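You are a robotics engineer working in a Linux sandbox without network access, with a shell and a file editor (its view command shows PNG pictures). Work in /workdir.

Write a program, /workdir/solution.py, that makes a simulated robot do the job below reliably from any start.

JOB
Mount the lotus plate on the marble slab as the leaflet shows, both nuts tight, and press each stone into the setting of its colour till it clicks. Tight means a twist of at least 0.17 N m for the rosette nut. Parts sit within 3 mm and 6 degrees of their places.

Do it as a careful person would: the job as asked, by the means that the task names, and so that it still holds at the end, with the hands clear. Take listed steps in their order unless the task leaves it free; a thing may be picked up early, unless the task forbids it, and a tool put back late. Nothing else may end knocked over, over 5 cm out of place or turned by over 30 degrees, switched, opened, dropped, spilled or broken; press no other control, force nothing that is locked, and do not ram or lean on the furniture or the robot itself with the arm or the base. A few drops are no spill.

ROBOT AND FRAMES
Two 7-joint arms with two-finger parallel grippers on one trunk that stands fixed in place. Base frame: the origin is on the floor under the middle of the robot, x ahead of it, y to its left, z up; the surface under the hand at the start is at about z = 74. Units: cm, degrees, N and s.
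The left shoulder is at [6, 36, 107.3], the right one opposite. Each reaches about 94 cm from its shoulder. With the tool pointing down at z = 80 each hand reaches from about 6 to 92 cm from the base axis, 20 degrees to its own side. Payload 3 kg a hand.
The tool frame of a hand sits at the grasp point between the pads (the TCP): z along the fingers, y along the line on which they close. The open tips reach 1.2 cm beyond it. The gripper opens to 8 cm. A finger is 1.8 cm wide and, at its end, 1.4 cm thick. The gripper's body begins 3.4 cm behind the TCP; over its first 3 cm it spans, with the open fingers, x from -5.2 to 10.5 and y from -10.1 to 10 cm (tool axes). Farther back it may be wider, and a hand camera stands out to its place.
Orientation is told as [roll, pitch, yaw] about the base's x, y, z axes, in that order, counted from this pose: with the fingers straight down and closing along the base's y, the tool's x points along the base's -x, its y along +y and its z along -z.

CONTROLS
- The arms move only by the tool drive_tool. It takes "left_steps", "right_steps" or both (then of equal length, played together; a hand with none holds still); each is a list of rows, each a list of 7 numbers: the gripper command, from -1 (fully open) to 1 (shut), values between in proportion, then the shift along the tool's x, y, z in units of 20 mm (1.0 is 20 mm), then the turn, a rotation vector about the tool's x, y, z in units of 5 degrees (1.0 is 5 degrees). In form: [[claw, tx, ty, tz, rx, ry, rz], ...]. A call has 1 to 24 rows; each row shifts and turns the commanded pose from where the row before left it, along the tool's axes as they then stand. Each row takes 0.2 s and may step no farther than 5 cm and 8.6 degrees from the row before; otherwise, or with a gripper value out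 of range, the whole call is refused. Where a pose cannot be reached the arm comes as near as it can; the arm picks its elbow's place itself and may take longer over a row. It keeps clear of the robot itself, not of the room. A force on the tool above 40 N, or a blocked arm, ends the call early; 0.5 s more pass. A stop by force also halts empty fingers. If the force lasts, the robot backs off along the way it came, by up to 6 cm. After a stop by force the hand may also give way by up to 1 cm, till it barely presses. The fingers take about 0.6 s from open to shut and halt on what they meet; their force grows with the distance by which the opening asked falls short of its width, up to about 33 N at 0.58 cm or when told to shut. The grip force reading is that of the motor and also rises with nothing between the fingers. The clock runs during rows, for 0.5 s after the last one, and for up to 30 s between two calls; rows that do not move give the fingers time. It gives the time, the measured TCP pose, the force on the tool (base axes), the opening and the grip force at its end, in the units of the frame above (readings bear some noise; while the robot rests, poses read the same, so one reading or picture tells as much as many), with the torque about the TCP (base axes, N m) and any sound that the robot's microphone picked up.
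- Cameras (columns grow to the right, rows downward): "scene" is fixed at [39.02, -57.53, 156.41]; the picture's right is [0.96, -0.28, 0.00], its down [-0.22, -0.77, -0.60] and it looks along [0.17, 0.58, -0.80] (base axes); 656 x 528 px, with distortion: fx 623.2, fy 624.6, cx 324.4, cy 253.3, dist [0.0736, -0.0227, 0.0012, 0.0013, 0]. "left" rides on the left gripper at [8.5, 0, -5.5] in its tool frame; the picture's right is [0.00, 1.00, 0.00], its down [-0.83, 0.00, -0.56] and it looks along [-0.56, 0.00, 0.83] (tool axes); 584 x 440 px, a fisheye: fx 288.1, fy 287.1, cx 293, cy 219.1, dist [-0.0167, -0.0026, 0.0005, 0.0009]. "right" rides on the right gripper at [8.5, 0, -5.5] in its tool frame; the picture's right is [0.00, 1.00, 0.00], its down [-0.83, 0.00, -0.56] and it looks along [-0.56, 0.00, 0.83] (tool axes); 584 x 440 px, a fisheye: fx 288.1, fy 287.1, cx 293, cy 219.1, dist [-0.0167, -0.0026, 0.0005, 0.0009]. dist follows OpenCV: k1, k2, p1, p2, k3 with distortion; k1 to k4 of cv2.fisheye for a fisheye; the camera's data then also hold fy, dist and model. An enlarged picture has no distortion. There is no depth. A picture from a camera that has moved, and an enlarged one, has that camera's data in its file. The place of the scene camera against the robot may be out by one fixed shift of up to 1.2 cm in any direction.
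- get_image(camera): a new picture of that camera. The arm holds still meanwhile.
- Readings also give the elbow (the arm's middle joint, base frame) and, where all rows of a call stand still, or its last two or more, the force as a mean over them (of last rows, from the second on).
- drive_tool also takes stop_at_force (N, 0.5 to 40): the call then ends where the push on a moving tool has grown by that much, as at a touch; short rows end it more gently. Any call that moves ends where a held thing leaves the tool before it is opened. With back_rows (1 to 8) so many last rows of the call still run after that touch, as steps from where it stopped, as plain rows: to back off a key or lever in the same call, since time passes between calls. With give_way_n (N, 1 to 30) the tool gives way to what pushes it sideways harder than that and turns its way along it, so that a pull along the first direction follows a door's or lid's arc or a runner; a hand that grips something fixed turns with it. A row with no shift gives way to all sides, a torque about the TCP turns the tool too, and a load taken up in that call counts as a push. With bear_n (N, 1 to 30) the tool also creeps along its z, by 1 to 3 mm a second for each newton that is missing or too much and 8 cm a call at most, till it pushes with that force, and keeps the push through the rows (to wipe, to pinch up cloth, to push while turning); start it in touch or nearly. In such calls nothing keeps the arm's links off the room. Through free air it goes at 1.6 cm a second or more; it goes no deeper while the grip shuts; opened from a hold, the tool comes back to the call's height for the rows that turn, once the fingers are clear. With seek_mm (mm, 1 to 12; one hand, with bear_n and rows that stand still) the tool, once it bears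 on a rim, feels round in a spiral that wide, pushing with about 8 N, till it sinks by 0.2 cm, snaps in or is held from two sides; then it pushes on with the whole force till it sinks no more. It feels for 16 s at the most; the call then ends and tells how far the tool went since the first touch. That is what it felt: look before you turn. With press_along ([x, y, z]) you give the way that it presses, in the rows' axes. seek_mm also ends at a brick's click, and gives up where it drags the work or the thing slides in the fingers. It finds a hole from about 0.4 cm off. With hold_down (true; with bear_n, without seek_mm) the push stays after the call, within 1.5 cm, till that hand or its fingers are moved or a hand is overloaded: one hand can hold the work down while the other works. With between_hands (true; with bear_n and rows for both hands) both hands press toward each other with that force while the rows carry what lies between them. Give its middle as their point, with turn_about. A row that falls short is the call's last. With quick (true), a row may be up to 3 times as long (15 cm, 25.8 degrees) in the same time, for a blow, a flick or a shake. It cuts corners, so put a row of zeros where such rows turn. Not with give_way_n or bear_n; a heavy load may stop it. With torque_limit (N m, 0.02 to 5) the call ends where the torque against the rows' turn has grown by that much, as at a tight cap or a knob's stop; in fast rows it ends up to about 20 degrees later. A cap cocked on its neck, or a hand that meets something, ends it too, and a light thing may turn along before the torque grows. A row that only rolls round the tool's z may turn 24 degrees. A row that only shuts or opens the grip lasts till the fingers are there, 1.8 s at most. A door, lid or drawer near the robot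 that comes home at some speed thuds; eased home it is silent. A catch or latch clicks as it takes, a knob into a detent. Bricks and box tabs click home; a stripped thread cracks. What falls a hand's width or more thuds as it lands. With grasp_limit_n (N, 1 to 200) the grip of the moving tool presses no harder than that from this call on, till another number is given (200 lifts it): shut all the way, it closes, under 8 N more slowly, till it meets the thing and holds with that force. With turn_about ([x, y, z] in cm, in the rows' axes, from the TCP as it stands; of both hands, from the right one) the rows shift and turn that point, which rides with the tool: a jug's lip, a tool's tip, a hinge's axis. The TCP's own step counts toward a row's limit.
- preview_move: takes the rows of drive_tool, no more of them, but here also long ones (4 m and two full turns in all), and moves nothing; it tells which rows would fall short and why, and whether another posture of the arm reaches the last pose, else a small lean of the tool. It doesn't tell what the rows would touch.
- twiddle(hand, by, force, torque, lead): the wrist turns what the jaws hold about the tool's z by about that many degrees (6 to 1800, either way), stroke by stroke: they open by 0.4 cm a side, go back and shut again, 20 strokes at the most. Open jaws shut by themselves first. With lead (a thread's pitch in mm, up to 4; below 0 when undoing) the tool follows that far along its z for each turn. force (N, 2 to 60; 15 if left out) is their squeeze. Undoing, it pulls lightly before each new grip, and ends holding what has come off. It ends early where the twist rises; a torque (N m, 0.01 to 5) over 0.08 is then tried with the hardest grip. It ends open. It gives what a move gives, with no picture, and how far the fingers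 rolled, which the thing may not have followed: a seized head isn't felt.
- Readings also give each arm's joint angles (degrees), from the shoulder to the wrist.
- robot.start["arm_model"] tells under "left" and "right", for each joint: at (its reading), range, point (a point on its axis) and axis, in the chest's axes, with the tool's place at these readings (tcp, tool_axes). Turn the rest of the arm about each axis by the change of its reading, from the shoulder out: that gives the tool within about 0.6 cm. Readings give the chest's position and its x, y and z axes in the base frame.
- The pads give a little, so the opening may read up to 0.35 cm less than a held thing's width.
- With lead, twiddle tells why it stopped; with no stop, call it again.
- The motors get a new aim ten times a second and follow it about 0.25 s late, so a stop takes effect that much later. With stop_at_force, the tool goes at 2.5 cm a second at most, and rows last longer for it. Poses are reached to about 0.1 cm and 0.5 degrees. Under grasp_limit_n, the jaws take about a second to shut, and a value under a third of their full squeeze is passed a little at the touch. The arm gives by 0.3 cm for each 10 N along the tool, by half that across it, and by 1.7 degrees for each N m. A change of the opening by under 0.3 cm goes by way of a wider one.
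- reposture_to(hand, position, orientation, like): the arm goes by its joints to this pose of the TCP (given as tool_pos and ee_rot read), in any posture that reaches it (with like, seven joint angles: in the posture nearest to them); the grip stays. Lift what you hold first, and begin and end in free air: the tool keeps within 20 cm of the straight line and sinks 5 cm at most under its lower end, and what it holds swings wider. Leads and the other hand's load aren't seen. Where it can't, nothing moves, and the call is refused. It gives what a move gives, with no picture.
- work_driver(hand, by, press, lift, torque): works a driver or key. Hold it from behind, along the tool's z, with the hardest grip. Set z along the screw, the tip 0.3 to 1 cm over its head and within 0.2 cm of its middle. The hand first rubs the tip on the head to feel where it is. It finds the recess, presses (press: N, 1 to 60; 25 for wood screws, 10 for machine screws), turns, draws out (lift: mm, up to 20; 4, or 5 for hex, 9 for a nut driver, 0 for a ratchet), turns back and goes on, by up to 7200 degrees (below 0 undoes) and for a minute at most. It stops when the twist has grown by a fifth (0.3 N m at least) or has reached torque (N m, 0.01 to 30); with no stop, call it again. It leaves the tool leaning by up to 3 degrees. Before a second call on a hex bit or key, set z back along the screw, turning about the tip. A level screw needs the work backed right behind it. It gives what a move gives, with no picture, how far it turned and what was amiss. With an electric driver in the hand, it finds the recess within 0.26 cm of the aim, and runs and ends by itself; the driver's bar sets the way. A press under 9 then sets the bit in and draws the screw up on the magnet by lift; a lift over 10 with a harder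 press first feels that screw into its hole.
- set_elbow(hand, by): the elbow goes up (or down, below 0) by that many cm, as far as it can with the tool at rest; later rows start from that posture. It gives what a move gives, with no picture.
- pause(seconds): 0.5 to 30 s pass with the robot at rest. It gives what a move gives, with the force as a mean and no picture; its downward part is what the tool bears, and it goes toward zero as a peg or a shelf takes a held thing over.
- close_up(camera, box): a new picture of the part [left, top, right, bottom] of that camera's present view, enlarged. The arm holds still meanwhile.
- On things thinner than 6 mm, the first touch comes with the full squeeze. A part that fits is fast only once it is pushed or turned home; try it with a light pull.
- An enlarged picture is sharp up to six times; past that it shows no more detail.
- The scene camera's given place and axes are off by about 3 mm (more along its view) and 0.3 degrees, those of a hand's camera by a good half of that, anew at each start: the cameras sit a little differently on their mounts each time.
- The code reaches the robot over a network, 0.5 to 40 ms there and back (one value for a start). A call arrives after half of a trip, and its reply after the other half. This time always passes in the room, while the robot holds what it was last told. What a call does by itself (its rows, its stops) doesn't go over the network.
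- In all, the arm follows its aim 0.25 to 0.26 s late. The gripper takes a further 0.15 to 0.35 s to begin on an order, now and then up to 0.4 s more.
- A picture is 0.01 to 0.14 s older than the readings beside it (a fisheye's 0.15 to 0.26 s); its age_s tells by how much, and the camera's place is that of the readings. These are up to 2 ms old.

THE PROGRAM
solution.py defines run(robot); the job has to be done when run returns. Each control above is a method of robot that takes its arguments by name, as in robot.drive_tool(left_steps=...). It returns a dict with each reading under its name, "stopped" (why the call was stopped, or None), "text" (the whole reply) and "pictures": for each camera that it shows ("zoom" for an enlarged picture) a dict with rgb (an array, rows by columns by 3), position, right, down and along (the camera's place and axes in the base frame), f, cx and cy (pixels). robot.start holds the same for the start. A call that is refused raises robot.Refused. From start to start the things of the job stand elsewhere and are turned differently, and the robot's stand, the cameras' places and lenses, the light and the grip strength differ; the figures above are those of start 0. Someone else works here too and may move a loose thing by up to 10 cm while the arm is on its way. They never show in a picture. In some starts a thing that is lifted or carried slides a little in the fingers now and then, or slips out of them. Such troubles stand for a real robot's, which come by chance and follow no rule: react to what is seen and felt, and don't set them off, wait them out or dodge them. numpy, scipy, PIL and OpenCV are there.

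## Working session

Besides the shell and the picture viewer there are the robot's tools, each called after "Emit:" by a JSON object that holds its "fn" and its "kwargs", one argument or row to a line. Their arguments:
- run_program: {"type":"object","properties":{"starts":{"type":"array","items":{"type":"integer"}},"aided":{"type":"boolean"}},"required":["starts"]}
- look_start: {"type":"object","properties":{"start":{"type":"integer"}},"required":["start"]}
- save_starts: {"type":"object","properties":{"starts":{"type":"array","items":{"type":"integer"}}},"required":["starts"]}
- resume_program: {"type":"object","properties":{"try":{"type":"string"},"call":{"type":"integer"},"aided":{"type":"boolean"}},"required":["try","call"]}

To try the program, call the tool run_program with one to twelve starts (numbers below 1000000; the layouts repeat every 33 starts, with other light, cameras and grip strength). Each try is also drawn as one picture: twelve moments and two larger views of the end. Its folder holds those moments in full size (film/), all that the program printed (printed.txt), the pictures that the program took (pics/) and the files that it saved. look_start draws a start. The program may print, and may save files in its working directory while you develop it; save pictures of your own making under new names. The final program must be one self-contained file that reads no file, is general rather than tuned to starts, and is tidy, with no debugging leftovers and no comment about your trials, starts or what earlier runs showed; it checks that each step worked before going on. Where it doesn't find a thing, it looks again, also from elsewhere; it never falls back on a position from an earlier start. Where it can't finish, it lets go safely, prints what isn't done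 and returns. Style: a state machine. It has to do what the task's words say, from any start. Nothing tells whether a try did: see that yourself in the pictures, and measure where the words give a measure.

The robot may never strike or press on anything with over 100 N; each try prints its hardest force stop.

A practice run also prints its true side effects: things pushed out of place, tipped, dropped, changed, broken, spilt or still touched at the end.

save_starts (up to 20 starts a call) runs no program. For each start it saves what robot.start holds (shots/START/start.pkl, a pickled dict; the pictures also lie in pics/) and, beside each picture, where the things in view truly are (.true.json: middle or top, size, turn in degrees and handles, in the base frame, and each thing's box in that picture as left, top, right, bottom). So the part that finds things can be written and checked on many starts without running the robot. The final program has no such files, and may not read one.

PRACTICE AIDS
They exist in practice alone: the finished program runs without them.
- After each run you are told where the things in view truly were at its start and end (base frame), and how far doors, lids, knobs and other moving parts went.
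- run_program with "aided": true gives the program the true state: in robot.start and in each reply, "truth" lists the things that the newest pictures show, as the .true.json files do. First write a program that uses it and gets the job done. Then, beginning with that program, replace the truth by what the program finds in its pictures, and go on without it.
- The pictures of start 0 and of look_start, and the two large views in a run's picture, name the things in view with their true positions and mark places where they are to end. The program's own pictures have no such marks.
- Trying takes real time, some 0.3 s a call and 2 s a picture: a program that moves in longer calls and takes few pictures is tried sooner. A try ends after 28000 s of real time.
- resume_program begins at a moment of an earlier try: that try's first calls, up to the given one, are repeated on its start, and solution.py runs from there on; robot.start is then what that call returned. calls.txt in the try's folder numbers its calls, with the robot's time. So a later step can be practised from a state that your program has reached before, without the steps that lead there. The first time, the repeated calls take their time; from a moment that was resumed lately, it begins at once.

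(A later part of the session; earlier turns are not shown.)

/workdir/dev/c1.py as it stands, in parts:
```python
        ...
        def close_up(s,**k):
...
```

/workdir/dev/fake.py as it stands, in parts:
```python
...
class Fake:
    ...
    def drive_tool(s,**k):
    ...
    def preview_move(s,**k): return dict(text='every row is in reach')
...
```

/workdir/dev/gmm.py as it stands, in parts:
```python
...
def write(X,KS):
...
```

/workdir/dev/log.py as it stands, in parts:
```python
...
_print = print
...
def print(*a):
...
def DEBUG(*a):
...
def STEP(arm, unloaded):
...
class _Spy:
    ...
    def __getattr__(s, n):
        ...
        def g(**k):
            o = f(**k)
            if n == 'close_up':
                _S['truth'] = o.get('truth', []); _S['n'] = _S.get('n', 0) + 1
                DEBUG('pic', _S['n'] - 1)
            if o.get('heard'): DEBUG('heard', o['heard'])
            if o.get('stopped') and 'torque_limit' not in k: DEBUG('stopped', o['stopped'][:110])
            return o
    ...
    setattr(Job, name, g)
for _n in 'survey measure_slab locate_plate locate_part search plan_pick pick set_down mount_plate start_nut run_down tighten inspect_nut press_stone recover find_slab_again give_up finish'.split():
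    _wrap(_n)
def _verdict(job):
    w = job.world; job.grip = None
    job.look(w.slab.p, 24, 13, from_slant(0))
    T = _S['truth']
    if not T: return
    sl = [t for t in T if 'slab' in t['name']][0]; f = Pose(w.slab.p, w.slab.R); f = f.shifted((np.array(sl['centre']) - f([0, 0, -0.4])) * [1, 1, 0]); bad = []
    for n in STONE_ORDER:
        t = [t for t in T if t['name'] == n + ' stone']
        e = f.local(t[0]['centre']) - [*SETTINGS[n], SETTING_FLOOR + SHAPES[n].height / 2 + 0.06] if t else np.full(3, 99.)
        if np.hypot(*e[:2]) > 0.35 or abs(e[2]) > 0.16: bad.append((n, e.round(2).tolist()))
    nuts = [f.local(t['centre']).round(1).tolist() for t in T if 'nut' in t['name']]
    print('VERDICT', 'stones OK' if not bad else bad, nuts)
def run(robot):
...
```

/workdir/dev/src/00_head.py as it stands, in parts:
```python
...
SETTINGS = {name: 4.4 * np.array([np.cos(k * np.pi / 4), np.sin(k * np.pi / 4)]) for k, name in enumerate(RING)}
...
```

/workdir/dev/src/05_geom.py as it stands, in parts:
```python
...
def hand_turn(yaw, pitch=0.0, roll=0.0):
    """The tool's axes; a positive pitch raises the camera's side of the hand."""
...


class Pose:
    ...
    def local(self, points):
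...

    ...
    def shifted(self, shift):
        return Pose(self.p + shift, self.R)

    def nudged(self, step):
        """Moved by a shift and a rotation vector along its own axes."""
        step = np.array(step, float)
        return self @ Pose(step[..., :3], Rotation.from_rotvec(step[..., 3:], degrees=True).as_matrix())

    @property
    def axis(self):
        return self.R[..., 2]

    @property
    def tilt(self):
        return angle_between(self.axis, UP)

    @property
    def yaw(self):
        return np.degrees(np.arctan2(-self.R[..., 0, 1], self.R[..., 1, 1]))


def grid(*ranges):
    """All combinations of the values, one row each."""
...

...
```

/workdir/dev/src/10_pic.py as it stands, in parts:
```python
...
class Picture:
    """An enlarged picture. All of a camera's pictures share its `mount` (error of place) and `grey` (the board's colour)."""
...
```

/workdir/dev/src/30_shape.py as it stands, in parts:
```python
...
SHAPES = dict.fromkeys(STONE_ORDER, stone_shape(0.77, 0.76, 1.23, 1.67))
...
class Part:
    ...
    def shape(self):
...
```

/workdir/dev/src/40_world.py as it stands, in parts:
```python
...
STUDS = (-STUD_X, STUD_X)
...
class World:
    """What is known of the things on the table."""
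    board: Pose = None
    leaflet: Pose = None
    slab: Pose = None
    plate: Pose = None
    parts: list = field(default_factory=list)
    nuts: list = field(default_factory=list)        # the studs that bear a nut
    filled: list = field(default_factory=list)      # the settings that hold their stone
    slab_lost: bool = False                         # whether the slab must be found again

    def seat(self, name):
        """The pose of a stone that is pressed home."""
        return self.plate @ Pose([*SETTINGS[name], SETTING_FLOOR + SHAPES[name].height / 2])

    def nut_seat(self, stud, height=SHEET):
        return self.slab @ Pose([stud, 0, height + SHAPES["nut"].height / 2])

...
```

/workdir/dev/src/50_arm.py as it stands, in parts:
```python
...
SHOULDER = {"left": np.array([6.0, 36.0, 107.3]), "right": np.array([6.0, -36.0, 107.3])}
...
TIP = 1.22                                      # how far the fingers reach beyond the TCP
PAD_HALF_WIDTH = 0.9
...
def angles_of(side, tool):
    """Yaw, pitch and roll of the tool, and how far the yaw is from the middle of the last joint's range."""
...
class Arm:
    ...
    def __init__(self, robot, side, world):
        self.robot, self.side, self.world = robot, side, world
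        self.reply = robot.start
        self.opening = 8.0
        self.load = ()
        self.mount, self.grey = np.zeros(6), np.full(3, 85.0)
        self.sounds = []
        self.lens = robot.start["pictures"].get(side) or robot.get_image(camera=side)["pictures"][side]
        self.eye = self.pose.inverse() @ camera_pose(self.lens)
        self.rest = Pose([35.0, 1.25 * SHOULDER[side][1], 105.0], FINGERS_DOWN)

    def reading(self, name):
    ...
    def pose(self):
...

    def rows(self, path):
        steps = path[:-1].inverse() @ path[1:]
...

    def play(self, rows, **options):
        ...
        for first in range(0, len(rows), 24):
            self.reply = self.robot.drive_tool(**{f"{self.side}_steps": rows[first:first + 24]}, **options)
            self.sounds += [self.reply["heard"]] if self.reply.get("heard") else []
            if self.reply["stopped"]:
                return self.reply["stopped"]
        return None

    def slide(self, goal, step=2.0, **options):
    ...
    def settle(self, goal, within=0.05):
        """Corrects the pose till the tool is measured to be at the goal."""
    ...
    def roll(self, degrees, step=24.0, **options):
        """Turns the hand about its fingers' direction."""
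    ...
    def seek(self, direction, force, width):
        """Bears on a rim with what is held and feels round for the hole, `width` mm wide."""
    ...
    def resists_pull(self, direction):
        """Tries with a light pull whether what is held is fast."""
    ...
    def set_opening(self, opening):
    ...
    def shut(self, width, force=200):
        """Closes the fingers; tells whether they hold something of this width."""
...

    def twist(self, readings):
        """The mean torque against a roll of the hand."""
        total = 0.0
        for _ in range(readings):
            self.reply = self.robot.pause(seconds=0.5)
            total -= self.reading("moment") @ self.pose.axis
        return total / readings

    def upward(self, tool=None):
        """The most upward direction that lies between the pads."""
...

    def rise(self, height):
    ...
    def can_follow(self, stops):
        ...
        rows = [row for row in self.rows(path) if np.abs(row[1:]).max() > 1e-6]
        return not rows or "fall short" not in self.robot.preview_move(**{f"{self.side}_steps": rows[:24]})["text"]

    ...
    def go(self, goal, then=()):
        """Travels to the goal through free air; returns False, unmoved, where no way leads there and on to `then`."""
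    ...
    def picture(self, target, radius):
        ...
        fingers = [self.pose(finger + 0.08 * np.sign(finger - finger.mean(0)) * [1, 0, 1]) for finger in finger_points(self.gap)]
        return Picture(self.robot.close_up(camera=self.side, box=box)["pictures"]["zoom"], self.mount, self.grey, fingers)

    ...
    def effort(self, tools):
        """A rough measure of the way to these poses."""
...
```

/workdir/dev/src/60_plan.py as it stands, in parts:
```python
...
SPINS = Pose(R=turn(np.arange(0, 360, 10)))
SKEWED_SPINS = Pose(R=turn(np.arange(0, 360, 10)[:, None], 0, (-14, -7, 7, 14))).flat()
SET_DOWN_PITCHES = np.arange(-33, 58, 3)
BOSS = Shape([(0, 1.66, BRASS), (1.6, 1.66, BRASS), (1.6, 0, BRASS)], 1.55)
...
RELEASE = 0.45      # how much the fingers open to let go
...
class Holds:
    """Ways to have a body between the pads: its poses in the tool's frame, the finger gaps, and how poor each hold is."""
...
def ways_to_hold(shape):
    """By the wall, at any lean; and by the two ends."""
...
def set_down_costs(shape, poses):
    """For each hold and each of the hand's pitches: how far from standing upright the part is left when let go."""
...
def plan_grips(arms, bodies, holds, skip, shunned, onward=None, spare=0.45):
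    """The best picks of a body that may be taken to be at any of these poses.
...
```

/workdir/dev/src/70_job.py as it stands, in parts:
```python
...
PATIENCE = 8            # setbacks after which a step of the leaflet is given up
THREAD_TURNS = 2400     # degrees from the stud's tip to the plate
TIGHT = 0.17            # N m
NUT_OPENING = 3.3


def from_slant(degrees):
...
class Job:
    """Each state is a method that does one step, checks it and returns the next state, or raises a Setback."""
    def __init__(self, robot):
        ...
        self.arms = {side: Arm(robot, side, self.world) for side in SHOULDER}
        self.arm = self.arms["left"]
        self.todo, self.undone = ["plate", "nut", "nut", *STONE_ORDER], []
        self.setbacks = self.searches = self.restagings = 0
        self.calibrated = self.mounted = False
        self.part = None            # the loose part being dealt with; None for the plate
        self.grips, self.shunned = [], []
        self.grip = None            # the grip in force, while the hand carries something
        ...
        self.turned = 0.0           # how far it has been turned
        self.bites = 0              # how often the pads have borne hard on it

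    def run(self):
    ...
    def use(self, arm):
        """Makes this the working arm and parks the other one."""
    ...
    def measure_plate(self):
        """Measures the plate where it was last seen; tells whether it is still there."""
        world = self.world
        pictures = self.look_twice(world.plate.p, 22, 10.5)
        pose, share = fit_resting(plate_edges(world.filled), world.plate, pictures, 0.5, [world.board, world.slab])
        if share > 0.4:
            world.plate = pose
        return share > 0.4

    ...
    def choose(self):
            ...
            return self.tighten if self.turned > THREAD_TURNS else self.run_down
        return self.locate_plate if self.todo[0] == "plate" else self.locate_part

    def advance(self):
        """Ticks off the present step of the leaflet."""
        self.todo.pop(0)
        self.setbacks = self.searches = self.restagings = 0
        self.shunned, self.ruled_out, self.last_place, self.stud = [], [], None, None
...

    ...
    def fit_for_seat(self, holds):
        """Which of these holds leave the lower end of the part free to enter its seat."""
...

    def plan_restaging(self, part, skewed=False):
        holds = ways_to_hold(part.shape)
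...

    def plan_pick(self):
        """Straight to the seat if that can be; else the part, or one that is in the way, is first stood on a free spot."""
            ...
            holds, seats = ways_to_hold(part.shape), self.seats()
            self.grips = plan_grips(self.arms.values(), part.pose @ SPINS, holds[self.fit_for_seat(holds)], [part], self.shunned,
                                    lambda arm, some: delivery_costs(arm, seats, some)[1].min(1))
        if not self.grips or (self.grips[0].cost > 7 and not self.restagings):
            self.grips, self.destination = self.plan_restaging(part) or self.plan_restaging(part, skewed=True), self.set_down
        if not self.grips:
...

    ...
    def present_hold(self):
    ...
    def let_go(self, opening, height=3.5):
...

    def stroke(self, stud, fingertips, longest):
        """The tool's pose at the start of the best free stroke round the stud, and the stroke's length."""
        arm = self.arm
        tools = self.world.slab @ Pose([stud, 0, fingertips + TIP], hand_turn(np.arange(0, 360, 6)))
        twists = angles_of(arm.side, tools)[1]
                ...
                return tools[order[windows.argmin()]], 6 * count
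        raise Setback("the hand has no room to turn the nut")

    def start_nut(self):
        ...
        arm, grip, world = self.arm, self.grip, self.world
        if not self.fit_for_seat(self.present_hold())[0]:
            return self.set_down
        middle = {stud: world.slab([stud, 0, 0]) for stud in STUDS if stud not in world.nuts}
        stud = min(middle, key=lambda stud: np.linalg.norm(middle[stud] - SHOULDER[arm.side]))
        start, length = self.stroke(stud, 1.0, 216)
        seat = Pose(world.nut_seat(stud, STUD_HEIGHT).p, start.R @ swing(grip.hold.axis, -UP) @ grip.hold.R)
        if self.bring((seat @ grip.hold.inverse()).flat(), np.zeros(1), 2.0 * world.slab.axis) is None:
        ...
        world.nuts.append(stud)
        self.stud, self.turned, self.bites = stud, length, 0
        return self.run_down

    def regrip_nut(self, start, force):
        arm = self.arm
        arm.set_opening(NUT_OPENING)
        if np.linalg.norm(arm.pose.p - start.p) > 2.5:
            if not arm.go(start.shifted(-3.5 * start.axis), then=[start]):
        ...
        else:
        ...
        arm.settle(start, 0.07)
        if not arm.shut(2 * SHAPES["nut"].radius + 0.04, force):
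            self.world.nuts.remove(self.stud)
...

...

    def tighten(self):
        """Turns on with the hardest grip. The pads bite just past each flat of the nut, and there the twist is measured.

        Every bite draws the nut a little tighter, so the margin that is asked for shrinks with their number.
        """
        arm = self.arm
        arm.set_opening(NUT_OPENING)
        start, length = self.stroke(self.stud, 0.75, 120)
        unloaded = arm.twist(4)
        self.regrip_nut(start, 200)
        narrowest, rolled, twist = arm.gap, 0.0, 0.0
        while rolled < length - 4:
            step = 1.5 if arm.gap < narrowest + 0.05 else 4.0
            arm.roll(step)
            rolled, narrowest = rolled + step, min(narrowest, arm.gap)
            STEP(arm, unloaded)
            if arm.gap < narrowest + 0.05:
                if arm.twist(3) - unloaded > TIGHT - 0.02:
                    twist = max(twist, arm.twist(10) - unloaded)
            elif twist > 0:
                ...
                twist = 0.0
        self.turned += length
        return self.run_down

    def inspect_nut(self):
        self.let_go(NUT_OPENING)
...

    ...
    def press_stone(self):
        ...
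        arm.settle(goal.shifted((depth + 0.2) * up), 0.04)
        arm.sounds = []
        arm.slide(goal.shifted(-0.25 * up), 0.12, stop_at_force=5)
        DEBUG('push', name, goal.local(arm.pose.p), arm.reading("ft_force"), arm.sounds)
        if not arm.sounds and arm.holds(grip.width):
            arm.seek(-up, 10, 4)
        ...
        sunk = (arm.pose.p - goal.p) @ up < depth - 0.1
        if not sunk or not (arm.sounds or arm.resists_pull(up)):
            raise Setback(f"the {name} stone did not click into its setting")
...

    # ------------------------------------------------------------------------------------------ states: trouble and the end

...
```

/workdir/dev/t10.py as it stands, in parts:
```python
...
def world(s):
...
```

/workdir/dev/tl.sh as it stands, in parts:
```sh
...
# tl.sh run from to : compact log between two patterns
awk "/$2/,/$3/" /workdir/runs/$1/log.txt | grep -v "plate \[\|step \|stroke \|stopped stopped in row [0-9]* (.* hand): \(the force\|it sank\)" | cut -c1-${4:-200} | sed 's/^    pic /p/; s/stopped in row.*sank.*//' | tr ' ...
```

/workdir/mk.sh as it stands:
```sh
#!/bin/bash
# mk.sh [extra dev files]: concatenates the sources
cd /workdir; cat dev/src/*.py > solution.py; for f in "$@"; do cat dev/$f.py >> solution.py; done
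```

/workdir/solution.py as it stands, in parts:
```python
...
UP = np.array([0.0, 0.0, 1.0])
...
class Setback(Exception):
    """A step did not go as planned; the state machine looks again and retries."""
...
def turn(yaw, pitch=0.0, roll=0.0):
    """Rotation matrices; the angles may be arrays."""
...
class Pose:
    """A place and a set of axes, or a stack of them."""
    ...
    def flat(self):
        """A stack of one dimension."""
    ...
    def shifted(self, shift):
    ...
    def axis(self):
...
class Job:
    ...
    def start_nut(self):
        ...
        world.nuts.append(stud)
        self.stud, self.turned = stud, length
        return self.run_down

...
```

View /workdir/view/a.png

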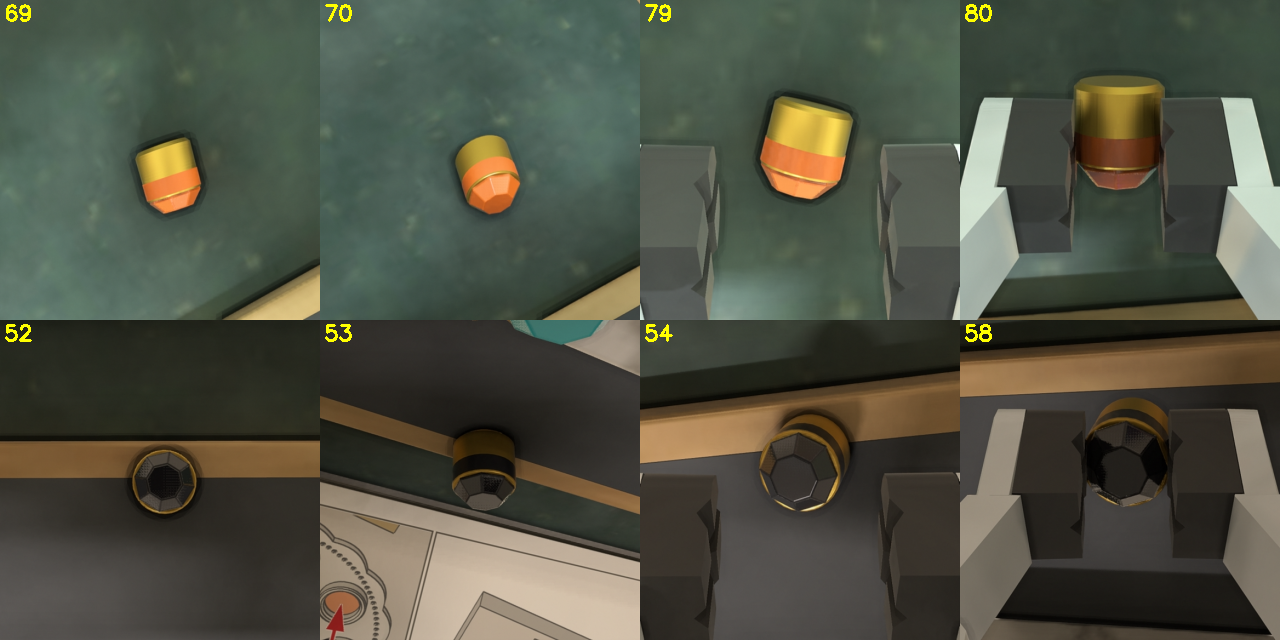

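```bash
cd /workdir; grep -A3 "pic 54" runs/021_start130/log.txt | cut -c1-200; cat > dev/ed.py <<'E'
def sub(f,a,b):
    s=open(f).read(); assert s.count(a)==1,(f,a,s.count(a))
    open(f,'w').write(s.replace(a,b))
def between(f,a,b,new):
    s=open(f).read(); assert s.count(a)==1,(a,s.count(a)); i=s.index(a); j=s.index(b,i+1)
    open(f,'w').write(s[:i]+new+s[j:])
J='/workdir/dev/src/70_job.py'; W='/workdir/dev/src/40_world.py'; A='/workdir/dev/src/50_arm.py'; P='/workdir/dev/src/60_plan.py'; H='/workdir/dev/src/30_shape.py'
E
cd dev; python3 - <<'E'
from ed import *
sub(P,'SKEWED_SPINS = Pose(R=turn(np.arange(0, 360, 10)[:, None], 0, (-14, -7, 7, 14))).flat()\n','')
between(J,'    def plan_restaging(','    def plan_pick(','''    def plan_restaging(self, part):
        """Grips to stand the part on a free spot; where there are few, also such that the closing fingers must turn it."""
        holds, grips = ways_to_hold(part.shape), []
        costs = holds.costs + set_down_costs(part.shape, holds.poses).min(1)
        body = Pose(part.pose.p, turn(np.degrees(np.arctan2(part.pose.axis[1], part.pose.axis[0])), part.pose.tilt))
        for skew in (0, 8, 16, 26):
            bodies = body @ (SPINS[:, None] @ Pose(R=turn(0, 0, np.unique([-skew, skew])))[None]).flat()
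            grips += plan_grips(self.arms.values(), bodies, Holds(holds.poses, holds.widths, costs + skew / 6), [part], self.shunned,
                                spare=0.45 + part.shape.height * skew / 80)
            if len(grips) > 3:
                break
        return sorted(grips, key=lambda grip: grip.cost)

''')
sub(J,'self.plan_restaging(part) or self.plan_restaging(part, skewed=True), self.set_down','self.plan_restaging(part), self.set_down')
sub(J,'''            self.grips = plan_grips(self.arms.values(), part.pose @ SPINS, holds[self''','''            arms = [arm for arm in self.arms.values() if part.kind != "nut" or self.studs_for(arm)]
            self.grips = plan_grips(arms, part.pose @ SPINS, holds[self''')
sub(J,'''    def stroke(self, stud, fingertips, longest):
        """The tool's pose at the start of the best free stroke round the stud, and the stroke's length."""
        arm = self.arm
''','''    def stroke(self, arm, stud, fingertips=1.0, longest=216):
        """The tool's pose at the start of the best free stroke round the stud, and its length; that is 0 if there is none."""
''')
sub(J,'''        raise Setback("the hand has no room to turn the nut")
''','''        return None, 0

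    def studs_for(self, arm):
        """The bare studs round which this hand has room to turn, the nearest first."""
        studs = [stud for stud in STUDS if stud not in self.world.nuts and self.stroke(arm, stud)[1]]
        return sorted(studs, key=lambda stud: np.linalg.norm(self.world.nut_seat(stud).p - SHOULDER[arm.side]))
''')
sub(J,'''        if not self.fit_for_seat(self.present_hold())[0]:
            return self.set_down
        middle = {stud: world.slab([stud, 0, 0]) for stud in STUDS if stud not in world.nuts}
        stud = min(middle, key=lambda stud: np.linalg.norm(middle[stud] - SHOULDER[arm.side]))
        start, length = self.stroke(stud, 1.0, 216)
''','''        studs = self.studs_for(arm)
        if not studs or not self.fit_for_seat(self.present_hold())[0]:
            return self.set_down
        stud = studs[0]
        start, length = self.stroke(arm, stud)
''')
between(J,'    def regrip_nut(','        if np.linalg.norm(arm.pose.p - start.p) > 2.5:','''    def reach_round_nut(self, fingertips, longest):
        """Brings the open fingers round the nut at the start of a stroke; returns the stroke's length."""
        if self.turned > 2 * THREAD_TURNS:
            self.setbacks = PATIENCE
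            raise Setback("the nut turns without getting tight")
        start, length = self.stroke(self.arm, self.stud, fingertips, longest)
        if not length:
            self.use(next(arm for arm in self.arms.values() if arm is not self.arm))
            raise Setback("the hand has no room to turn the nut")
        arm = self.arm
        arm.set_opening(NUT_OPENING)
''')
between(J,'        if not arm.shut(2 * SHAPES["nut"].radius + 0.04, force):','    def tighten(','''        return length

    def grip_nut(self, force):
        if not self.arm.shut(2 * SHAPES["nut"].radius + 0.04, force):
            self.world.nuts.remove(self.stud)
            self.last_place, self.stud = self.arm.pose.p, None
            raise Setback("the nut is not on its stud")

    def run_down(self):
        """One stroke with a light grip, to spin the nut down till it meets the plate."""
        length, arm = self.reach_round_nut(1.0, 216), self.arm
        self.grip_nut(15)
        before = angles_of(arm.side, arm.pose)[1]
        stopped = arm.roll(length, torque_limit=0.07)
        self.turned += max(before - angles_of(arm.side, arm.pose)[1], 60)
        DEBUG('stroke', length, round(self.turned), bool(stopped), self.arm.reading("moment"), self.arm.reading("ft_force"), self.arm.gap)
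        return self.tighten if self.turned > THREAD_TURNS * (0.7 if stopped else 1.15) else self.run_down

''')
sub(J,'''        arm = self.arm
        arm.set_opening(NUT_OPENING)
        start, length = self.stroke(self.stud, 0.75, 120)
        unloaded = arm.twist(4)
        self.regrip_nut(start, 200)
''','''        length, arm = self.reach_round_nut(0.75, 120), self.arm
        unloaded = arm.twist(6)
        self.grip_nut(200)
''')
sub(J,'''        self.turned += length
        return self.run_down

    def inspect''','''        self.turned += length
        return self.tighten if self.bites else self.run_down

    def inspect''')
sub(A,'''self.sounds += [self.reply["heard"]] if self.reply.get("heard") else []''','''self.sounds += self.reply.get("heard") or ""''')
s=open(A).read().replace('self.sounds = []','self.sounds = ""'); open(A,'w').write(s)
sub(J,'arm.sounds = []','arm.sounds = ""')
sub(J,'if not arm.sounds and arm.holds','if "snap" not in arm.sounds and arm.holds')
sub(J,'not (arm.sounds or arm','not ("snap" in arm.sounds or arm')
E
sed -i 's/ run_down tighten inspect_nut/ tighten inspect_nut/' log.py
cat > exp_pop.py <<'E'

_lg = Job.let_go
def _let_go(self, opening, height=3.5):
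    if self.todo[0] not in ('black','white') or self.destination != self.press_stone or self.todo[0] not in self.world.filled: return _lg(self, opening, height)
    a=self.arm; robot=self.robot.r; name=self.todo[0]+' stone'
    def stone():
        r=robot.close_up(camera=a.side,box=[200,200,400,400])
        _print([{k:v for k,v in t.items() if k not in('box','name','size')} for t in r['truth'] if t['name']==name])
    def say(tag):
        _print(tag,(a.pose.p-home.p).round(2),a.reading('ft_force'),a.gap,a.sounds); s=a.sounds; a.sounds=''; return s
    home=a.pose; stone(); say('start')
    if name[0]=='b':
        for i in range(10):
            a.slide(a.pose.shifted(0.1*UP))
            if say('pull'): break
        stone()
        a.slide(home.shifted(0.35*UP)); say('up'); a.set_opening(2.03); say('let go loose'); stone()
        a.shut(1.58); say('regrip')
        for i in range(8):
            a.slide(a.pose.shifted(-0.1*UP))
            if say('push'): break
        stone()
    else:
        for i in range(5):
            a.slide(a.pose.shifted(0.08*a.pose.R[:,1]))
            if say('side'): break
        a.set_opening(2.03); say('opened'); stone()
    _lg(self, opening, height); say('rose')
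    if name[0]=='w': self.todo=self.todo[:1]
Job.let_go=_let_go
STONE_ORDER=('black','white')
E
cd ..; ./mk.sh log exp_pop; python3 -c "import ast;ast.parse(open('solution.py').read())"; python3 -m pyflakes solution.py 2>&1 | head
```

```text
    pic 54
    stopped stopped in row 5 (right hand): the force on the tool changed by as much as was asked; the commanded pose now l
pick: the fingers met something on their way down
> recover ['black'] r t=847 cpu=72
python3.13: No module named pyflakes
```

```bash
cd /workdir; grep -n "STONE_ORDER" dev/src/*.py
```

```text
dev/src/00_head.py:34:STONE_ORDER = ("red", "teal", "black", "white", "yellow", "green", "pink", "orange", "purple", "blue")
dev/src/30_shape.py:50:SHAPES = dict.fromkeys(STONE_ORDER, stone_shape(0.77, 0.76, 1.23, 1.67))
dev/src/30_shape.py:162:    kinds = sorted(STONE_ORDER, key=amount.get)[-2:] + ["nut"] * bool(amount["brass"] > 0.8)
dev/src/70_job.py:24:        self.todo, self.undone = ["plate", "nut", "nut", *STONE_ORDER], []
```

```bash
cd /workdir; python3 - <<'E'
s=open('dev/exp_pop.py').read().replace("STONE_ORDER=('black','white')\n","""_in=Job.__init__
def _init(self,r): _in(self,r); self.todo=['plate','nut','nut','black','white']
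Job.__init__=_init
_verdict=lambda j:None
""")
open('dev/exp_pop.py','w').write(s)
E
./mk.sh log exp_pop; python3 -c "import solution"; rm -f log.txt
```

```text
(no output)
```

Emit:
{"fn": "run_program", "kwargs": {
  "starts": [108],
  "aided": true
}}

```text
start 108: the program ran to its end; ended at 2079 s after 2015 calls; force stops 0; side effects: none; picture: runs/026_start108/film.png
truly, at the start (base frame, cm): marble slab middle [70.3, -6.3, 77.0], turned -13.0 degrees; lotus plate middle [70.5, 17.8, 76.0], turned 0.0 degrees; rosette nut middle [56.5, 23.3, 76.1], turned 68.0 degrees; rosette nut middle [45.8, 8.4, 74.9], turned -41.0 degrees; white stone middle [65.8, -22.1, 76.0], turned 166.0 degrees; purple stone middle [77.1, -24.4, 76.0], turned 85.0 degrees; orange stone middle [46.8, -14.7, 74.8], turned 2.0 degrees; teal stone middle [49.2, 4.2, 74.8], turned 20.0 degrees; pink stone middle [76.3, -32.2, 76.0], turned -68.0 degrees; green stone middle [46.3, -19.2, 74.8], turned -65.0 degrees; black stone middle [48.6, -3.6, 74.8], turned 112.0 degrees; red stone middle [65.9, -27.2, 76.5], turned 67.0 degrees; blue stone middle [55.2, -27.7, 76.0], turned 168.0 degrees; yellow stone middle [45.9, -17.6, 74.8], turned -178.0 degrees; blue work t-shirt middle [64.9, 39.1, 79.0]; grey work board middle [67.0, -5.0, 74.6], turned -90.0 degrees
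truly, at the end (base frame, cm): marble slab middle [70.4, -6.1, 77.0], turned -14.0 degrees; lotus plate middle [70.9, -4.4, 78.2], turned -15.0 degrees; rosette nut middle [78.9, -8.3, 78.7], turned 139.0 degrees; rosette nut middle [61.8, -3.9, 78.7], turned 37.0 degrees; white stone middle [69.4, -10.3, 78.7], turned -168.0 degrees; purple stone middle [77.1, -24.3, 76.0], turned 85.0 degrees; orange stone middle [46.8, -14.7, 74.8], turned 2.0 degrees; teal stone middle [49.2, 4.2, 74.8], turned 20.0 degrees; pink stone middle [76.3, -32.1, 76.0], turned -68.0 degrees; green stone middle [46.3, -19.2, 74.8], turned -65.0 degrees; black stone middle [66.2, -5.0, 78.7], turned 109.0 degrees; red stone middle [65.9, -27.1, 76.5], turned 67.0 degrees; blue stone middle [55.2, -27.6, 76.0], turned 168.0 degrees; yellow stone middle [45.9, -17.6, 74.8], turned -178.0 degrees; blue work t-shirt middle [64.9, 39.1, 79.0]
[{'centre': [66.2, -5.0, 78.7], 'yaw': 109.0, 'tilt': 0, 'foot_top_z': [77.8, 79.5]}]
start [0. 0. 0.] [-1.6 -0.2  3.6] 1.46 snap
pull [0.01 0.01 0.  ] [-1.4 -1.9  2.6] 1.46 
pull [0.01 0.01 0.  ] [-0.1 -2.2 -0.4] 1.46 
pull [0.01 0.01 0.01] [ 0.5 -1.8 -1.1] 1.46 
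pull [0.01 0.01 0.01] [ 1.3 -1.8 -4.7] 1.46 
pull [0.04 0.1  0.31] [-0.2 -1.3 -0.4] 1.46 pop
[{'centre': [66.2, -4.9, 78.9], 'yaw': 109.0, 'tilt': 0, 'foot_top_z': [78.1, 79.8]}]
up [ 0.07 -0.04  0.29] [0.1 0.6 0. ] 1.46 
let go loose [ 0.07 -0.04  0.34] [0.1 0.  0.4] 2.06 
[{'centre': [66.2, -4.9, 78.8], 'yaw': 109.0, 'tilt': 0, 'foot_top_z': [77.9, 79.6]}]
regrip [ 0.07 -0.04  0.34] [0.1 0.2 0.3] 1.51 
push [ 0.08 -0.05  0.32] [-0.3 -0.1  0.6] 1.51 
push [ 0.09 -0.02  0.23] [-0.4  1.8  3.1] 1.51 snap
[{'centre': [66.2, -5.0, 78.7], 'yaw': 109.0, 'tilt': 0, 'foot_top_z': [77.8, 79.5]}]
rose [-0.02  0.01  3.66] [0.4 0.6 1.4] 2.06 
[{'centre': [69.4, -10.3, 78.7], 'yaw': -168.0, 'tilt': 0, 'foot_top_z': [77.8, 79.5]}]
start [0. 0. 0.] [-0.7  1.8 -1.4] 1.46 snap
side [0. 0. 0.] [-0.3  1.4 -1.4] 1.46 
side [0. 0. 0.] [-1.8 -0.6 -1.6] 1.46 
side [0. 0. 0.] [ 0.6 -2.2 -3.9] 1.46 
side [0. 0. 0.] [ 1.1 -2.6 -3.6] 1.46 
side [0.   0.01 0.  ] [ 2.4 -4.7 -2.7] 1.46 
opened [0. 0. 0.] [ 0.4 -0.4  0.6] 2.07 
[{'centre': [69.4, -10.3, 78.7], 'yaw': -168.0, 'tilt': 0, 'foot_top_z': [77.8, 79.5]}]
rose [-0.14  0.28  3.52] [ 0.2 -0.6 -0.5] 2.07 
cpu 73; A nut holds a twist of 0.17 N m. | A nut holds a twist of 0.20 N m. | The plate is mounted, both nuts are tight and all stones are set.
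```

```bash
cd /workdir; grep "^>\|bite\|stroke" runs/026_start108/log.txt | cut -c1-60 | sed "s/\['[a-z]*'\]//; s/ cpu=[0-9]*//; s/\[.*//" | tr '\n' ';' | sed 's/  */ /g' | cut -c1-3500; echo; grep "step\|bite\|^> tight" runs/026_start108/log.txt | awk '/step/{printf "%d/%d ", ($3-2.4)*100+0.5, $4*100; next}{print}' | cut -c1-330 | head -50
```

```text
> survey l t=0;> measure_slab r t=32;> locate_plate l t=116;> pick l t=123;> mount_plate l t=135;> locate_plate l t=147;> locate_part l t=155;> plan_pick l t=161;> pick l t=161;> start_nut l t=175; stroke 216 432 False ; stroke 216 649 False ; stroke 216 865 False ; stroke 216 1081 False ; stroke 216 1298 False ; stroke 216 1514 False ; stroke 216 1730 False ; stroke 216 1947 False ; stroke 216 2162 True ;> tighten l t=290; bite 1 0.06 2.46 20.9; bite 2 0.09 2.42 20.6;> tighten l t=475; bite 3 0.07 2.42 21.3; bite 4 0.1 2.41 20.8;> tighten l t=674; bite 5 0.12 2.44 20.4;> tighten l t=841; bite 6 0.15 2.44 21.0; bite 7 0.16 2.42 20.9; bite 8 0.17 2.42 21.3;> inspect_nut l t=1047;> locate_part l t=1057;> plan_pick l t=1064;> pick l t=1064;> start_nut r t=1092; stroke 216 432 False ; stroke 216 648 False ; stroke 216 864 False ; stroke 216 1081 False ; stroke 216 1297 False ; stroke 216 1513 False ; stroke 216 1729 False ; stroke 216 1946 False ; stroke 216 2160 True ;> tighten r t=1201; bite 1 0.09 2.42 21.0; bite 2 0.14 2.42 21.0;> tighten r t=1375; bite 3 0.13 2.41 21.0;> tighten r t=1557; bite 4 0.14 2.42 20.8; bite 5 0.13 2.42 21.3;> tighten r t=1730; bite 6 0.1 2.42 21.1; bite 7 0.15 2.42 20.7; bite 8 0.14 2.42 20.7;> tighten r t=1906; bite 9 0.2 2.44 20.9;> inspect_nut r t=1951;> locate_part r t=1964;> locate_part l t=1978;> locate_part l t=1986;> plan_pick l t=1993;> pick l t=1993;> press_stone l t=2011;> locate_part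 l t=2033;> plan_pick r t=2043;> pick r t=2043;> press_stone r t=2060;> finish ;> finish ;

> tighten ['nut'] l t=290 cpu=45
8/5 8/4 8/4 7/9 7/13 7/6 7/10 7/10 7/15 7/17 7/22 7/23 9/28 6/22 7/19 9/15 11/15     bite 1 0.06 2.46 20.9
14/12 14/15 13/7 10/4 9/2 7/-2 4/-4 3/7 2/16 2/14 2/5 3/23 6/22 8/24     bite 2 0.09 2.42 20.6
9/22 15/24 13/14 13/14 13/-3 5/10 3/3 2/-2 3/-4 3/9 2/13 2/21 3/27 5/28 4/26 5/23 7/26 10/14 15/11 15/9 14/6 9/8 > tighten ['nut'] l t=475 cpu=45
16/10 16/5 12/8 12/6 11/5 9/-4 9/1 7/1 6/-5 5/-3 5/12 5/15 5/17 5/19 9/27 7/22 5/17 4/22 8/19 9/27 13/16 10/18 13/11 12/3 6/0 2/-3 4/3 3/10 3/15 4/22 4/21 2/27 3/28 3/13 3/14 5/25 7/15     bite 3 0.07 2.42 21.3
12/14 9/12 11/7 10/3 2/-1 1/3 2/5 1/7 1/12 1/21 2/30 2/27 3/27 3/17 7/27     bite 4 0.1 2.41 20.8
8/16 9/11 11/11 9/7 > tighten ['nut'] l t=674 cpu=46
13/19 15/15 15/15 15/7 15/13 14/9 14/12 13/2 13/8 7/7 6/-3 6/-2 5/0 5/5 4/11 5/19 5/23 4/12 7/20 8/27 9/24     bite 5 0.12 2.44 20.4
13/16 18/18 18/0 12/7 8/-2 7/0 8/-3 3/-9 5/-2 4/11 5/24 4/32 5/30 8/20 11/24 13/11 14/17 14/10 11/2 13/5 6/-9 2/0 2/18 2/24 3/31 5/27 7/28 11/24 12/13 13/13 13/16 > tighten ['nut'] l t=841 cpu=47
11/17 12/17 12/12 11/20 11/14 11/15 11/6 13/8 12/7 12/14 8/5 7/2 5/3 4/-1 4/1 4/19 4/23 4/28 4/33 4/28 7/23 7/26 11/26     bite 6 0.15 2.44 21.0
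10/20 13/16 13/17 14/1 10/2 5/-5 3/0 3/7 3/17 2/24 3/22 7/28     bite 7 0.16 2.42 20.9
9/18 10/23 14/14 14/14 10/9 7/3 7/-4 4/13 3/24 4/21 5/26 9/25     bite 8 0.17 2.42 21.3
> tighten ['nut'] r t=1201 cpu=56
2/8 2/13 2/10 2/9 2/14 2/18 2/15 2/22 2/25 2/19 2/17 2/24 2/27 2/32 3/30 7/24     bite 1 0.09 2.42 21.0
9/27 13/14 13/16 13/14 13/9 12/10 4/-11 2/0 2/15 2/23 2/27 2/22 4/33 6/32 6/21 7/25     bite 2 0.14 2.42 21.0
10/17 11/17 12/13 11/12 10/3 10/-4 3/-6 3/13 3/25 3/27 6/28 4/27 5/26 9/21 12/20 16/22 16/4 > tighten ['nut'] r t=1375 cpu=56
13/12 13/17 12/9 12/16 12/12 12/14 14/14 14/4 13/0 10/-1 13/10 12/2 4/-2 2/-4 2/12 1/16 1/21 2/28 5/26 6/28 8/15 11/16 12/8 15/6 9/6 4/4 4/4 2/1 1/4 1/6 1/13 1/18 2/32 4/25 5/28 4/30 7/25     bite 3 0.13 2.41 21.0
8/19 10/13 10/4 10/2 6/7 2/3 3/6 3/8 2/20 3/19 3/24 6/34 10/22 9/21 12/11 12/12 > tighten ['nut'] r t=1557 cpu=57
9/15 12/13 12/18 13/18 13/12 12/18 12/6 12/11 13/12 13/5 12/3 11/-1 12/8 11/6 9/3 4/-5 3/-5 3/15 2/10 2/31 3/22 8/26     bite 4 0.14 2.42 20.8
9/21 11/22 14/20 14/10 11/-3 9/-4 3/3 6/4 6/13 5/15 6/31 6/24 7/28     bite 5 0.13 2.42 21.3
12/25 14/14 12/14 12/8 12/8 9/6 5/-6 5/5 5/14 5/23 5/24 6/27 7/30 9/23 12/22 12/8 > tighten ['nut'] r t=1730 cpu=57
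5/18 6/21 11/18 12/21 15/19 11/14 10/10 7/-8 6/1 3/-3 2/1 2/25 2/20 3/32 5/26 8/28     bite 6 0.1 2.42 21.1
11/23 14/21 13/10 13/17 10/9 7/-1 3/1 2/10 2/18 3/18 3/30 6/25 6/22 6/13 6/20 11/21     bite 7 0.15 2.42 20.7
16/9 11/4 11/10 11/7 8/-5 5/-5 5/7 5/19 5/23 5/30 5/24 9/23     bite 8 0.14 2.42 20.7
9/23 10/14 > tighten ['nut'] r t=1906 cpu=58
6/35 7/27 8/32 9/21     bite 9 0.2 2.44 20.9
```

```bash
cd /workdir/dev; python3 - <<'E'
from ed import *
between(J,'    def tighten(self):','    def inspect_nut(','''    def tighten(self):
        """Turns on in small steps with the hardest grip, till the twist is ample or the pads ride up on the flutes."""
        length, arm = self.reach_round_nut(0.75, 120), self.arm
        unloaded = arm.resting_twist()
        self.grip_nut(200)
        enough = TIGHT + np.interp(self.turned, [THREAD_TURNS, 1.5 * THREAD_TURNS], [0.06, 0.01])
        narrowest, twists = arm.gap, []
        for rolled in np.arange(0, length, 1.5):
            arm.roll(1.5)
            twists.append(arm.twist - unloaded)
            narrowest, twist = min(narrowest, arm.gap), sum(twists[-4:]) / 4
            STEP(arm, unloaded)
            if twist > 2 * TIGHT or (twist > enough and rolled > 36 and arm.gap > narrowest + 0.035):
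                print(f"A nut holds a twist of {twist:.2f} N m.")
                return self.inspect_nut
        self.turned += length
        return self.run_down

''')
sub(J,'''        self.bites = 0              # how often the pads have borne hard on it
''','')
sub(J,'self.stud, self.turned, self.bites = stud, length, 0','self.stud, self.turned = stud, length')
between(A,'    def twist(self, readings):','    def upward(','''    @property
    def twist(self):
        """The torque against a roll of the hand."""
        return -self.reading("moment") @ self.pose.axis

    def resting_twist(self):
        twists = []
        for _ in range(6):
            self.pause()
            twists.append(self.twist)
        return np.mean(twists)

''')
sub(A,'        self.sounds = ""\n','')
sub(A,'''            self.reply = self.robot.drive_tool(**{f"{self.side}_steps": rows[first:first + 24]}, **options)
            self.sounds += self.reply.get("heard") or ""
''','''            self.reply = self.listen(self.robot.drive_tool(**{f"{self.side}_steps": rows[first:first + 24]}, **options))
''')
sub(A,'''    def rows(self, path):''','''    def listen(self, reply):
        """Keeps count of the stones that were heard to snap in and to pop out."""
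        heard = reply.get("heard") or ""
        self.world.clicks += heard.count("snap") - heard.count("pop")
        return reply

    def pause(self):
        self.reply = self.listen(self.robot.pause(seconds=0.5))

    def rows(self, path):''')
sub(A,'        self.reply = self.robot.pause(seconds=0.5)\n        q =','        self.pause()\n        q =')
sub(A,'''        return Picture(self.robot.close_up(camera=self.side, box=box)["pictures"]["zoom"], self.mount, self.grey, fingers)''',
'''        zoom = self.listen(self.robot.close_up(camera=self.side, box=box))["pictures"]["zoom"]
        return Picture(zoom, self.mount, self.grey, fingers)''')
sub(A,'"fall short" not in self.robot.preview_move(**{f"{self.side}_steps": rows[:24]})["text"]','"fall short" not in self.listen(self.robot.preview_move(**{f"{self.side}_steps": rows[:24]}))["text"]')
sub(W,'''    slab_lost: bool''','''    clicks: int = 0                                 # how many stones were heard to click in and to stay so
    slab_lost: bool''')
sub(J,'NUT_OPENING = 3.3\n','NUT_OPENING = 3.3\nLOOSE = "a stone that came loose"\n')
sub(J,'''        return self.locate_plate if self.todo[0] == "plate" else self.locate_part
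''','''        return {"plate": self.locate_plate, LOOSE: self.press_again}.get(self.todo[0], self.locate_part)
''')
sub(J,'''        self.todo.pop(0)
''','''        world = self.world
        if self.todo.pop(0) == LOOSE:
            world.clicks = len(world.filled)
        if world.clicks < len(world.filled):
            self.todo.insert(0, LOOSE)
''')
between(J,'        arm.sounds = ""','    # ------------------------------------------------------------------------------------------ states: trouble','''        clicks = world.clicks
        arm.slide(goal.shifted(-0.25 * up), 0.12, stop_at_force=5)
        DEBUG('push', name, goal.local(arm.pose.p), arm.reading("ft_force"), world.clicks)
        if world.clicks <= clicks and arm.holds(grip.width):
            arm.seek(-up, 10, 4)
            DEBUG('seek', name, goal.local(arm.pose.p), arm.reading("ft_force"), world.clicks)
        sunk = (arm.pose.p - goal.p) @ up < depth - 0.1
        if not sunk or not (world.clicks > clicks or arm.resists_pull(up)):
            raise Setback(f"the {name} stone did not click into its setting")
        world.filled.append(name)
        self.let_go(grip.width + RELEASE)
        return self.advance

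    def push_on(self, name):
        """Presses on a stone in its setting with the shut fingers; tells whether they met it."""
        top, up = self.world.seat(name) @ Pose([0, 0, SHAPES[name].height / 2]), self.world.plate.axis
        turns = hand_turn(*grid(range(0, 360, 15), (-24, 0, 24, 40)).T)
        lowest = np.outer(-np.sign(turns[:, 2, 0].round(2)), [PAD_HALF_WIDTH, 0, 0]) + [0, 0, TIP]
        tools = Pose(top.p, turns) @ Pose(-lowest)
        for arm in sorted(self.arms.values(), key=lambda arm: arm is not self.arm):
            costs = arm.costs(tools, 0.1, skip=[name]) + arm.effort(tools)
            for k in np.argsort(costs)[:min(np.isfinite(costs).sum(), 6)]:
                self.use(arm)
                arm.set_opening(0.1)
                if arm.go(tools[k].shifted(2.5 * up), then=[tools[k]]):
                    arm.settle(tools[k].shifted(0.7 * up), 0.1)
                    met = arm.slide(tools[k].shifted(-0.7 * up), 0.1, stop_at_force=8)
                    DEBUG('again', name, tools[k].local(arm.pose.p), self.world.clicks)
                    arm.rise(3.0)
                    return bool(met)
        raise Setback(f"the {name} stone cannot be reached")

    def press_again(self):
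        """A click is missing: presses on the last stone, then on its neighbours, till it is heard."""
        world = self.world
        last = SETTINGS[world.filled[-1]] if world.filled else 0
        for name in sorted(world.filled, key=lambda name: np.linalg.norm(SETTINGS[name] - last)):
            if world.clicks < len(world.filled) and not self.push_on(name):
                world.filled.remove(name)
                self.todo.insert(1, name)
        return self.advance

''')
E
sed -i 's/ press_stone recover/ press_stone press_again recover/' log.py
sed -i "s/print('VERDICT', 'stones OK' if not bad else bad, nuts)/print('VERDICT', 'stones OK' if not bad else bad, nuts, 'clicks', _S.get('c'))/; s/if o.get('heard'): DEBUG('heard', o\['heard'\])/if o.get('heard'): DEBUG('heard', n, o['heard']); _S['c'] = _S.get('c', 0) + o['heard'].count('snap') - o['heard'].count('pop')/" log.py
cat > exp_pop.py <<'E'

_lg = Job.let_go
def _let_go(self, opening, height=3.5):
    if self.todo[0] in ('teal','black') and self.todo[0] in self.world.filled:
        a=self.arm; c=self.world.clicks; home=a.pose
        for i in range(10):
            a.slide(a.pose.shifted(0.1*UP))
            if self.world.clicks<c: break
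    _lg(self, opening, height)
Job.let_go=_let_go
E
cd ..; ./mk.sh log exp_pop; python3 -c "import solution"; rm -f log.txt; grep -n "sounds" dev/src/*; sed -n '/^def grid/,/^def /p' dev/src/05_geom.py
```

```text
def grid(*ranges):
    """All combinations of the values, one row each."""
    return np.array(list(itertools.product(*ranges)), float)


@dataclass
class Solid:
    """A box by its half sizes, or a cylinder about z by its radius and half height."""
    pose: Pose
    half: tuple
    owner: object = None

    def distance(self, points):
        q = np.abs(self.pose.local(points))
        if len(self.half) == 2:
            q = np.stack([np.hypot(q[..., 0], q[..., 1]), q[..., 2]], -1)
        q = q - self.half
        return np.linalg.norm(np.maximum(q, 0), axis=-1) + np.minimum(q.max(-1), 0)

    def outline(self):
        """Points whose hull is the solid."""
        if len(self.half) == 3:
            return self.pose(grid(*[(-half, half) for half in self.half]))
        return self.pose([[*xy, z] for xy in circle((0, 0), self.half[0], 16)[0] for z in (-self.half[1], self.half[1])])


def post(frame, xy, radius, height, owner=None):
```

Emit:
{"fn": "run_program", "kwargs": {
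  "starts": [107,110],
  "aided": true
}}

```text
start 107: the program ran to its end; ended at 1745 s after 1349 calls; force stops 0; side effects: none; picture: runs/027_start107/film.png
truly, at the start (base frame, cm): marble slab middle [76.0, 0.0, 77.0], turned -90.0 degrees; lotus plate middle [80.5, 22.8, 76.0], turned 0.0 degrees; rosette nut middle [65.1, 17.4, 76.1], turned -9.0 degrees; rosette nut middle [57.5, -10.6, 74.9], turned -77.0 degrees; white stone middle [92.6, -21.1, 76.0], turned -161.0 degrees; purple stone middle [73.6, -18.8, 76.0], turned 171.0 degrees; orange stone middle [61.2, -19.2, 76.0], turned -76.0 degrees; teal stone middle [57.9, -19.9, 74.8], turned 31.0 degrees; pink stone middle [91.3, -11.3, 76.0], turned -71.0 degrees; green stone middle [88.2, -26.2, 76.0], turned -17.0 degrees; black stone middle [66.7, -22.9, 76.0], turned -166.0 degrees; red stone middle [67.7, -14.9, 76.5], turned 171.0 degrees; blue stone middle [59.0, -15.7, 74.8], turned 110.0 degrees; yellow stone middle [63.4, 2.6, 76.0], turned -128.0 degrees; folded blue t-shirt middle [79.5, -48.6, 76.9], turned -90.0 degrees; folded blue t-shirt middle [80.9, -48.4, 74.9], turned -91.0 degrees
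truly, at the end (base frame, cm): marble slab middle [76.0, 0.1, 77.0], turned -90.0 degrees; lotus plate middle [77.8, 0.2, 78.2], turned -89.0 degrees; rosette nut middle [76.0, 8.9, 78.7], turned 59.0 degrees; rosette nut middle [76.0, -8.7, 78.7], turned 36.0 degrees; white stone middle [71.6, 0.1, 78.7], turned -149.0 degrees; purple stone middle [72.9, -2.9, 78.7], turned -149.0 degrees; orange stone middle [72.9, 3.3, 78.7], turned -36.0 degrees; teal stone middle [83.6, 0.3, 78.7], turned 58.0 degrees; pink stone middle [79.1, 3.4, 78.7], turned -126.0 degrees; green stone middle [80.4, 0.3, 78.7], turned -3.0 degrees; black stone middle [66.7, -22.9, 76.0], turned -166.0 degrees; red stone middle [76.0, 0.2, 79.2], turned -132.0 degrees; blue stone middle [79.2, -2.8, 78.7], turned 0.0 degrees; yellow stone middle [76.1, -4.2, 78.7], turned -107.0 degrees
cpu 319; start_nut: the left hand was stopped on its way: stopped in row 10 (le | set down nut | set down nut | A nut holds a twist of 0.36 N m. | A nut holds a twist of 0.34 N m. | search: the black was not found | pick: it is no longer where it was | set down white | press_stone: the right hand was stopped on its way: stopped in row 9 ( | pick: no way was found to grip it | pick: no way was found to grip it | set down pink | Not done: black | VERDICT [('black', [27.42, -9.26, -2.7])] [[-8.8, -0.0, 1.3], [8.8, 0.0, 1.3]] clicks 9

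start 110: the program ran to its end; ended at 1059 s after 908 calls; force stops 0; side effects: none; picture: runs/027_start110/film.png
truly, at the start (base frame, cm): marble slab middle [71.0, 0.0, 77.0], turned -90.0 degrees; lotus plate middle [75.5, 22.8, 76.0], turned 0.0 degrees; rosette nut middle [51.8, 27.3, 74.9], turned -126.0 degrees; rosette nut middle [57.4, 8.1, 76.1], turned -99.0 degrees; white stone middle [85.0, -28.6, 76.0], turned 158.0 degrees; purple stone middle [54.6, -25.1, 74.8], turned 34.0 degrees; orange stone middle [71.8, -24.2, 76.0], turned -170.0 degrees; teal stone middle [52.0, -7.7, 74.8], turned -40.0 degrees; pink stone middle [77.6, -16.0, 76.0], turned 81.0 degrees; green stone middle [52.7, -17.5, 74.8], turned -44.0 degrees; black stone middle [52.5, -6.0, 74.8], turned -150.0 degrees; red stone middle [62.0, -17.6, 76.5], turned 28.0 degrees; blue stone middle [71.1, -16.8, 76.0], turned 147.0 degrees; yellow stone middle [56.4, -2.6, 76.0], turned 11.0 degrees; grey work board middle [72.0, 0.0, 74.6], turned -90.0 degrees; blue work t-shirt middle [69.9, 44.1, 79.0]
truly, at the end (base frame, cm): marble slab middle [71.0, 0.1, 77.0], turned -90.0 degrees; lotus plate middle [72.8, 0.1, 78.2], turned -91.0 degrees; rosette nut middle [71.0, 8.9, 78.7], turned 88.0 degrees; rosette nut middle [71.0, -8.7, 78.7], turned 40.0 degrees; white stone middle [66.7, 0.2, 78.7], turned 157.0 degrees; purple stone middle [67.9, -3.0, 78.7], turned -8.0 degrees; orange stone middle [68.0, 3.3, 78.7], turned 128.0 degrees; teal stone middle [78.7, 0.0, 78.7], turned -69.0 degrees; pink stone middle [74.2, 3.2, 78.7], turned 71.0 degrees; green stone middle [75.5, 0.1, 78.7], turned -45.0 degrees; black stone middle [71.1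, 4.5, 78.7], turned 34.0 degrees; red stone middle [71.1, 0.1, 79.2], turned 27.0 degrees; blue stone middle [74.1, -3.0, 78.7], turned -122.0 degrees; yellow stone middle [71.0, -4.3, 78.7], turned 28.0 degrees; blue work t-shirt middle [69.9, 44.1, 79.0]
cpu 129; A nut holds a twist of 0.35 N m. | A nut holds a twist of 0.38 N m. | set down teal | set down black | set down black | The plate is mounted, both nuts are tight and all stones are set. | VERDICT stones OK [[-8.8, -0.0, 1.3], [8.8, 0.0, 1.3]] clicks 10
```

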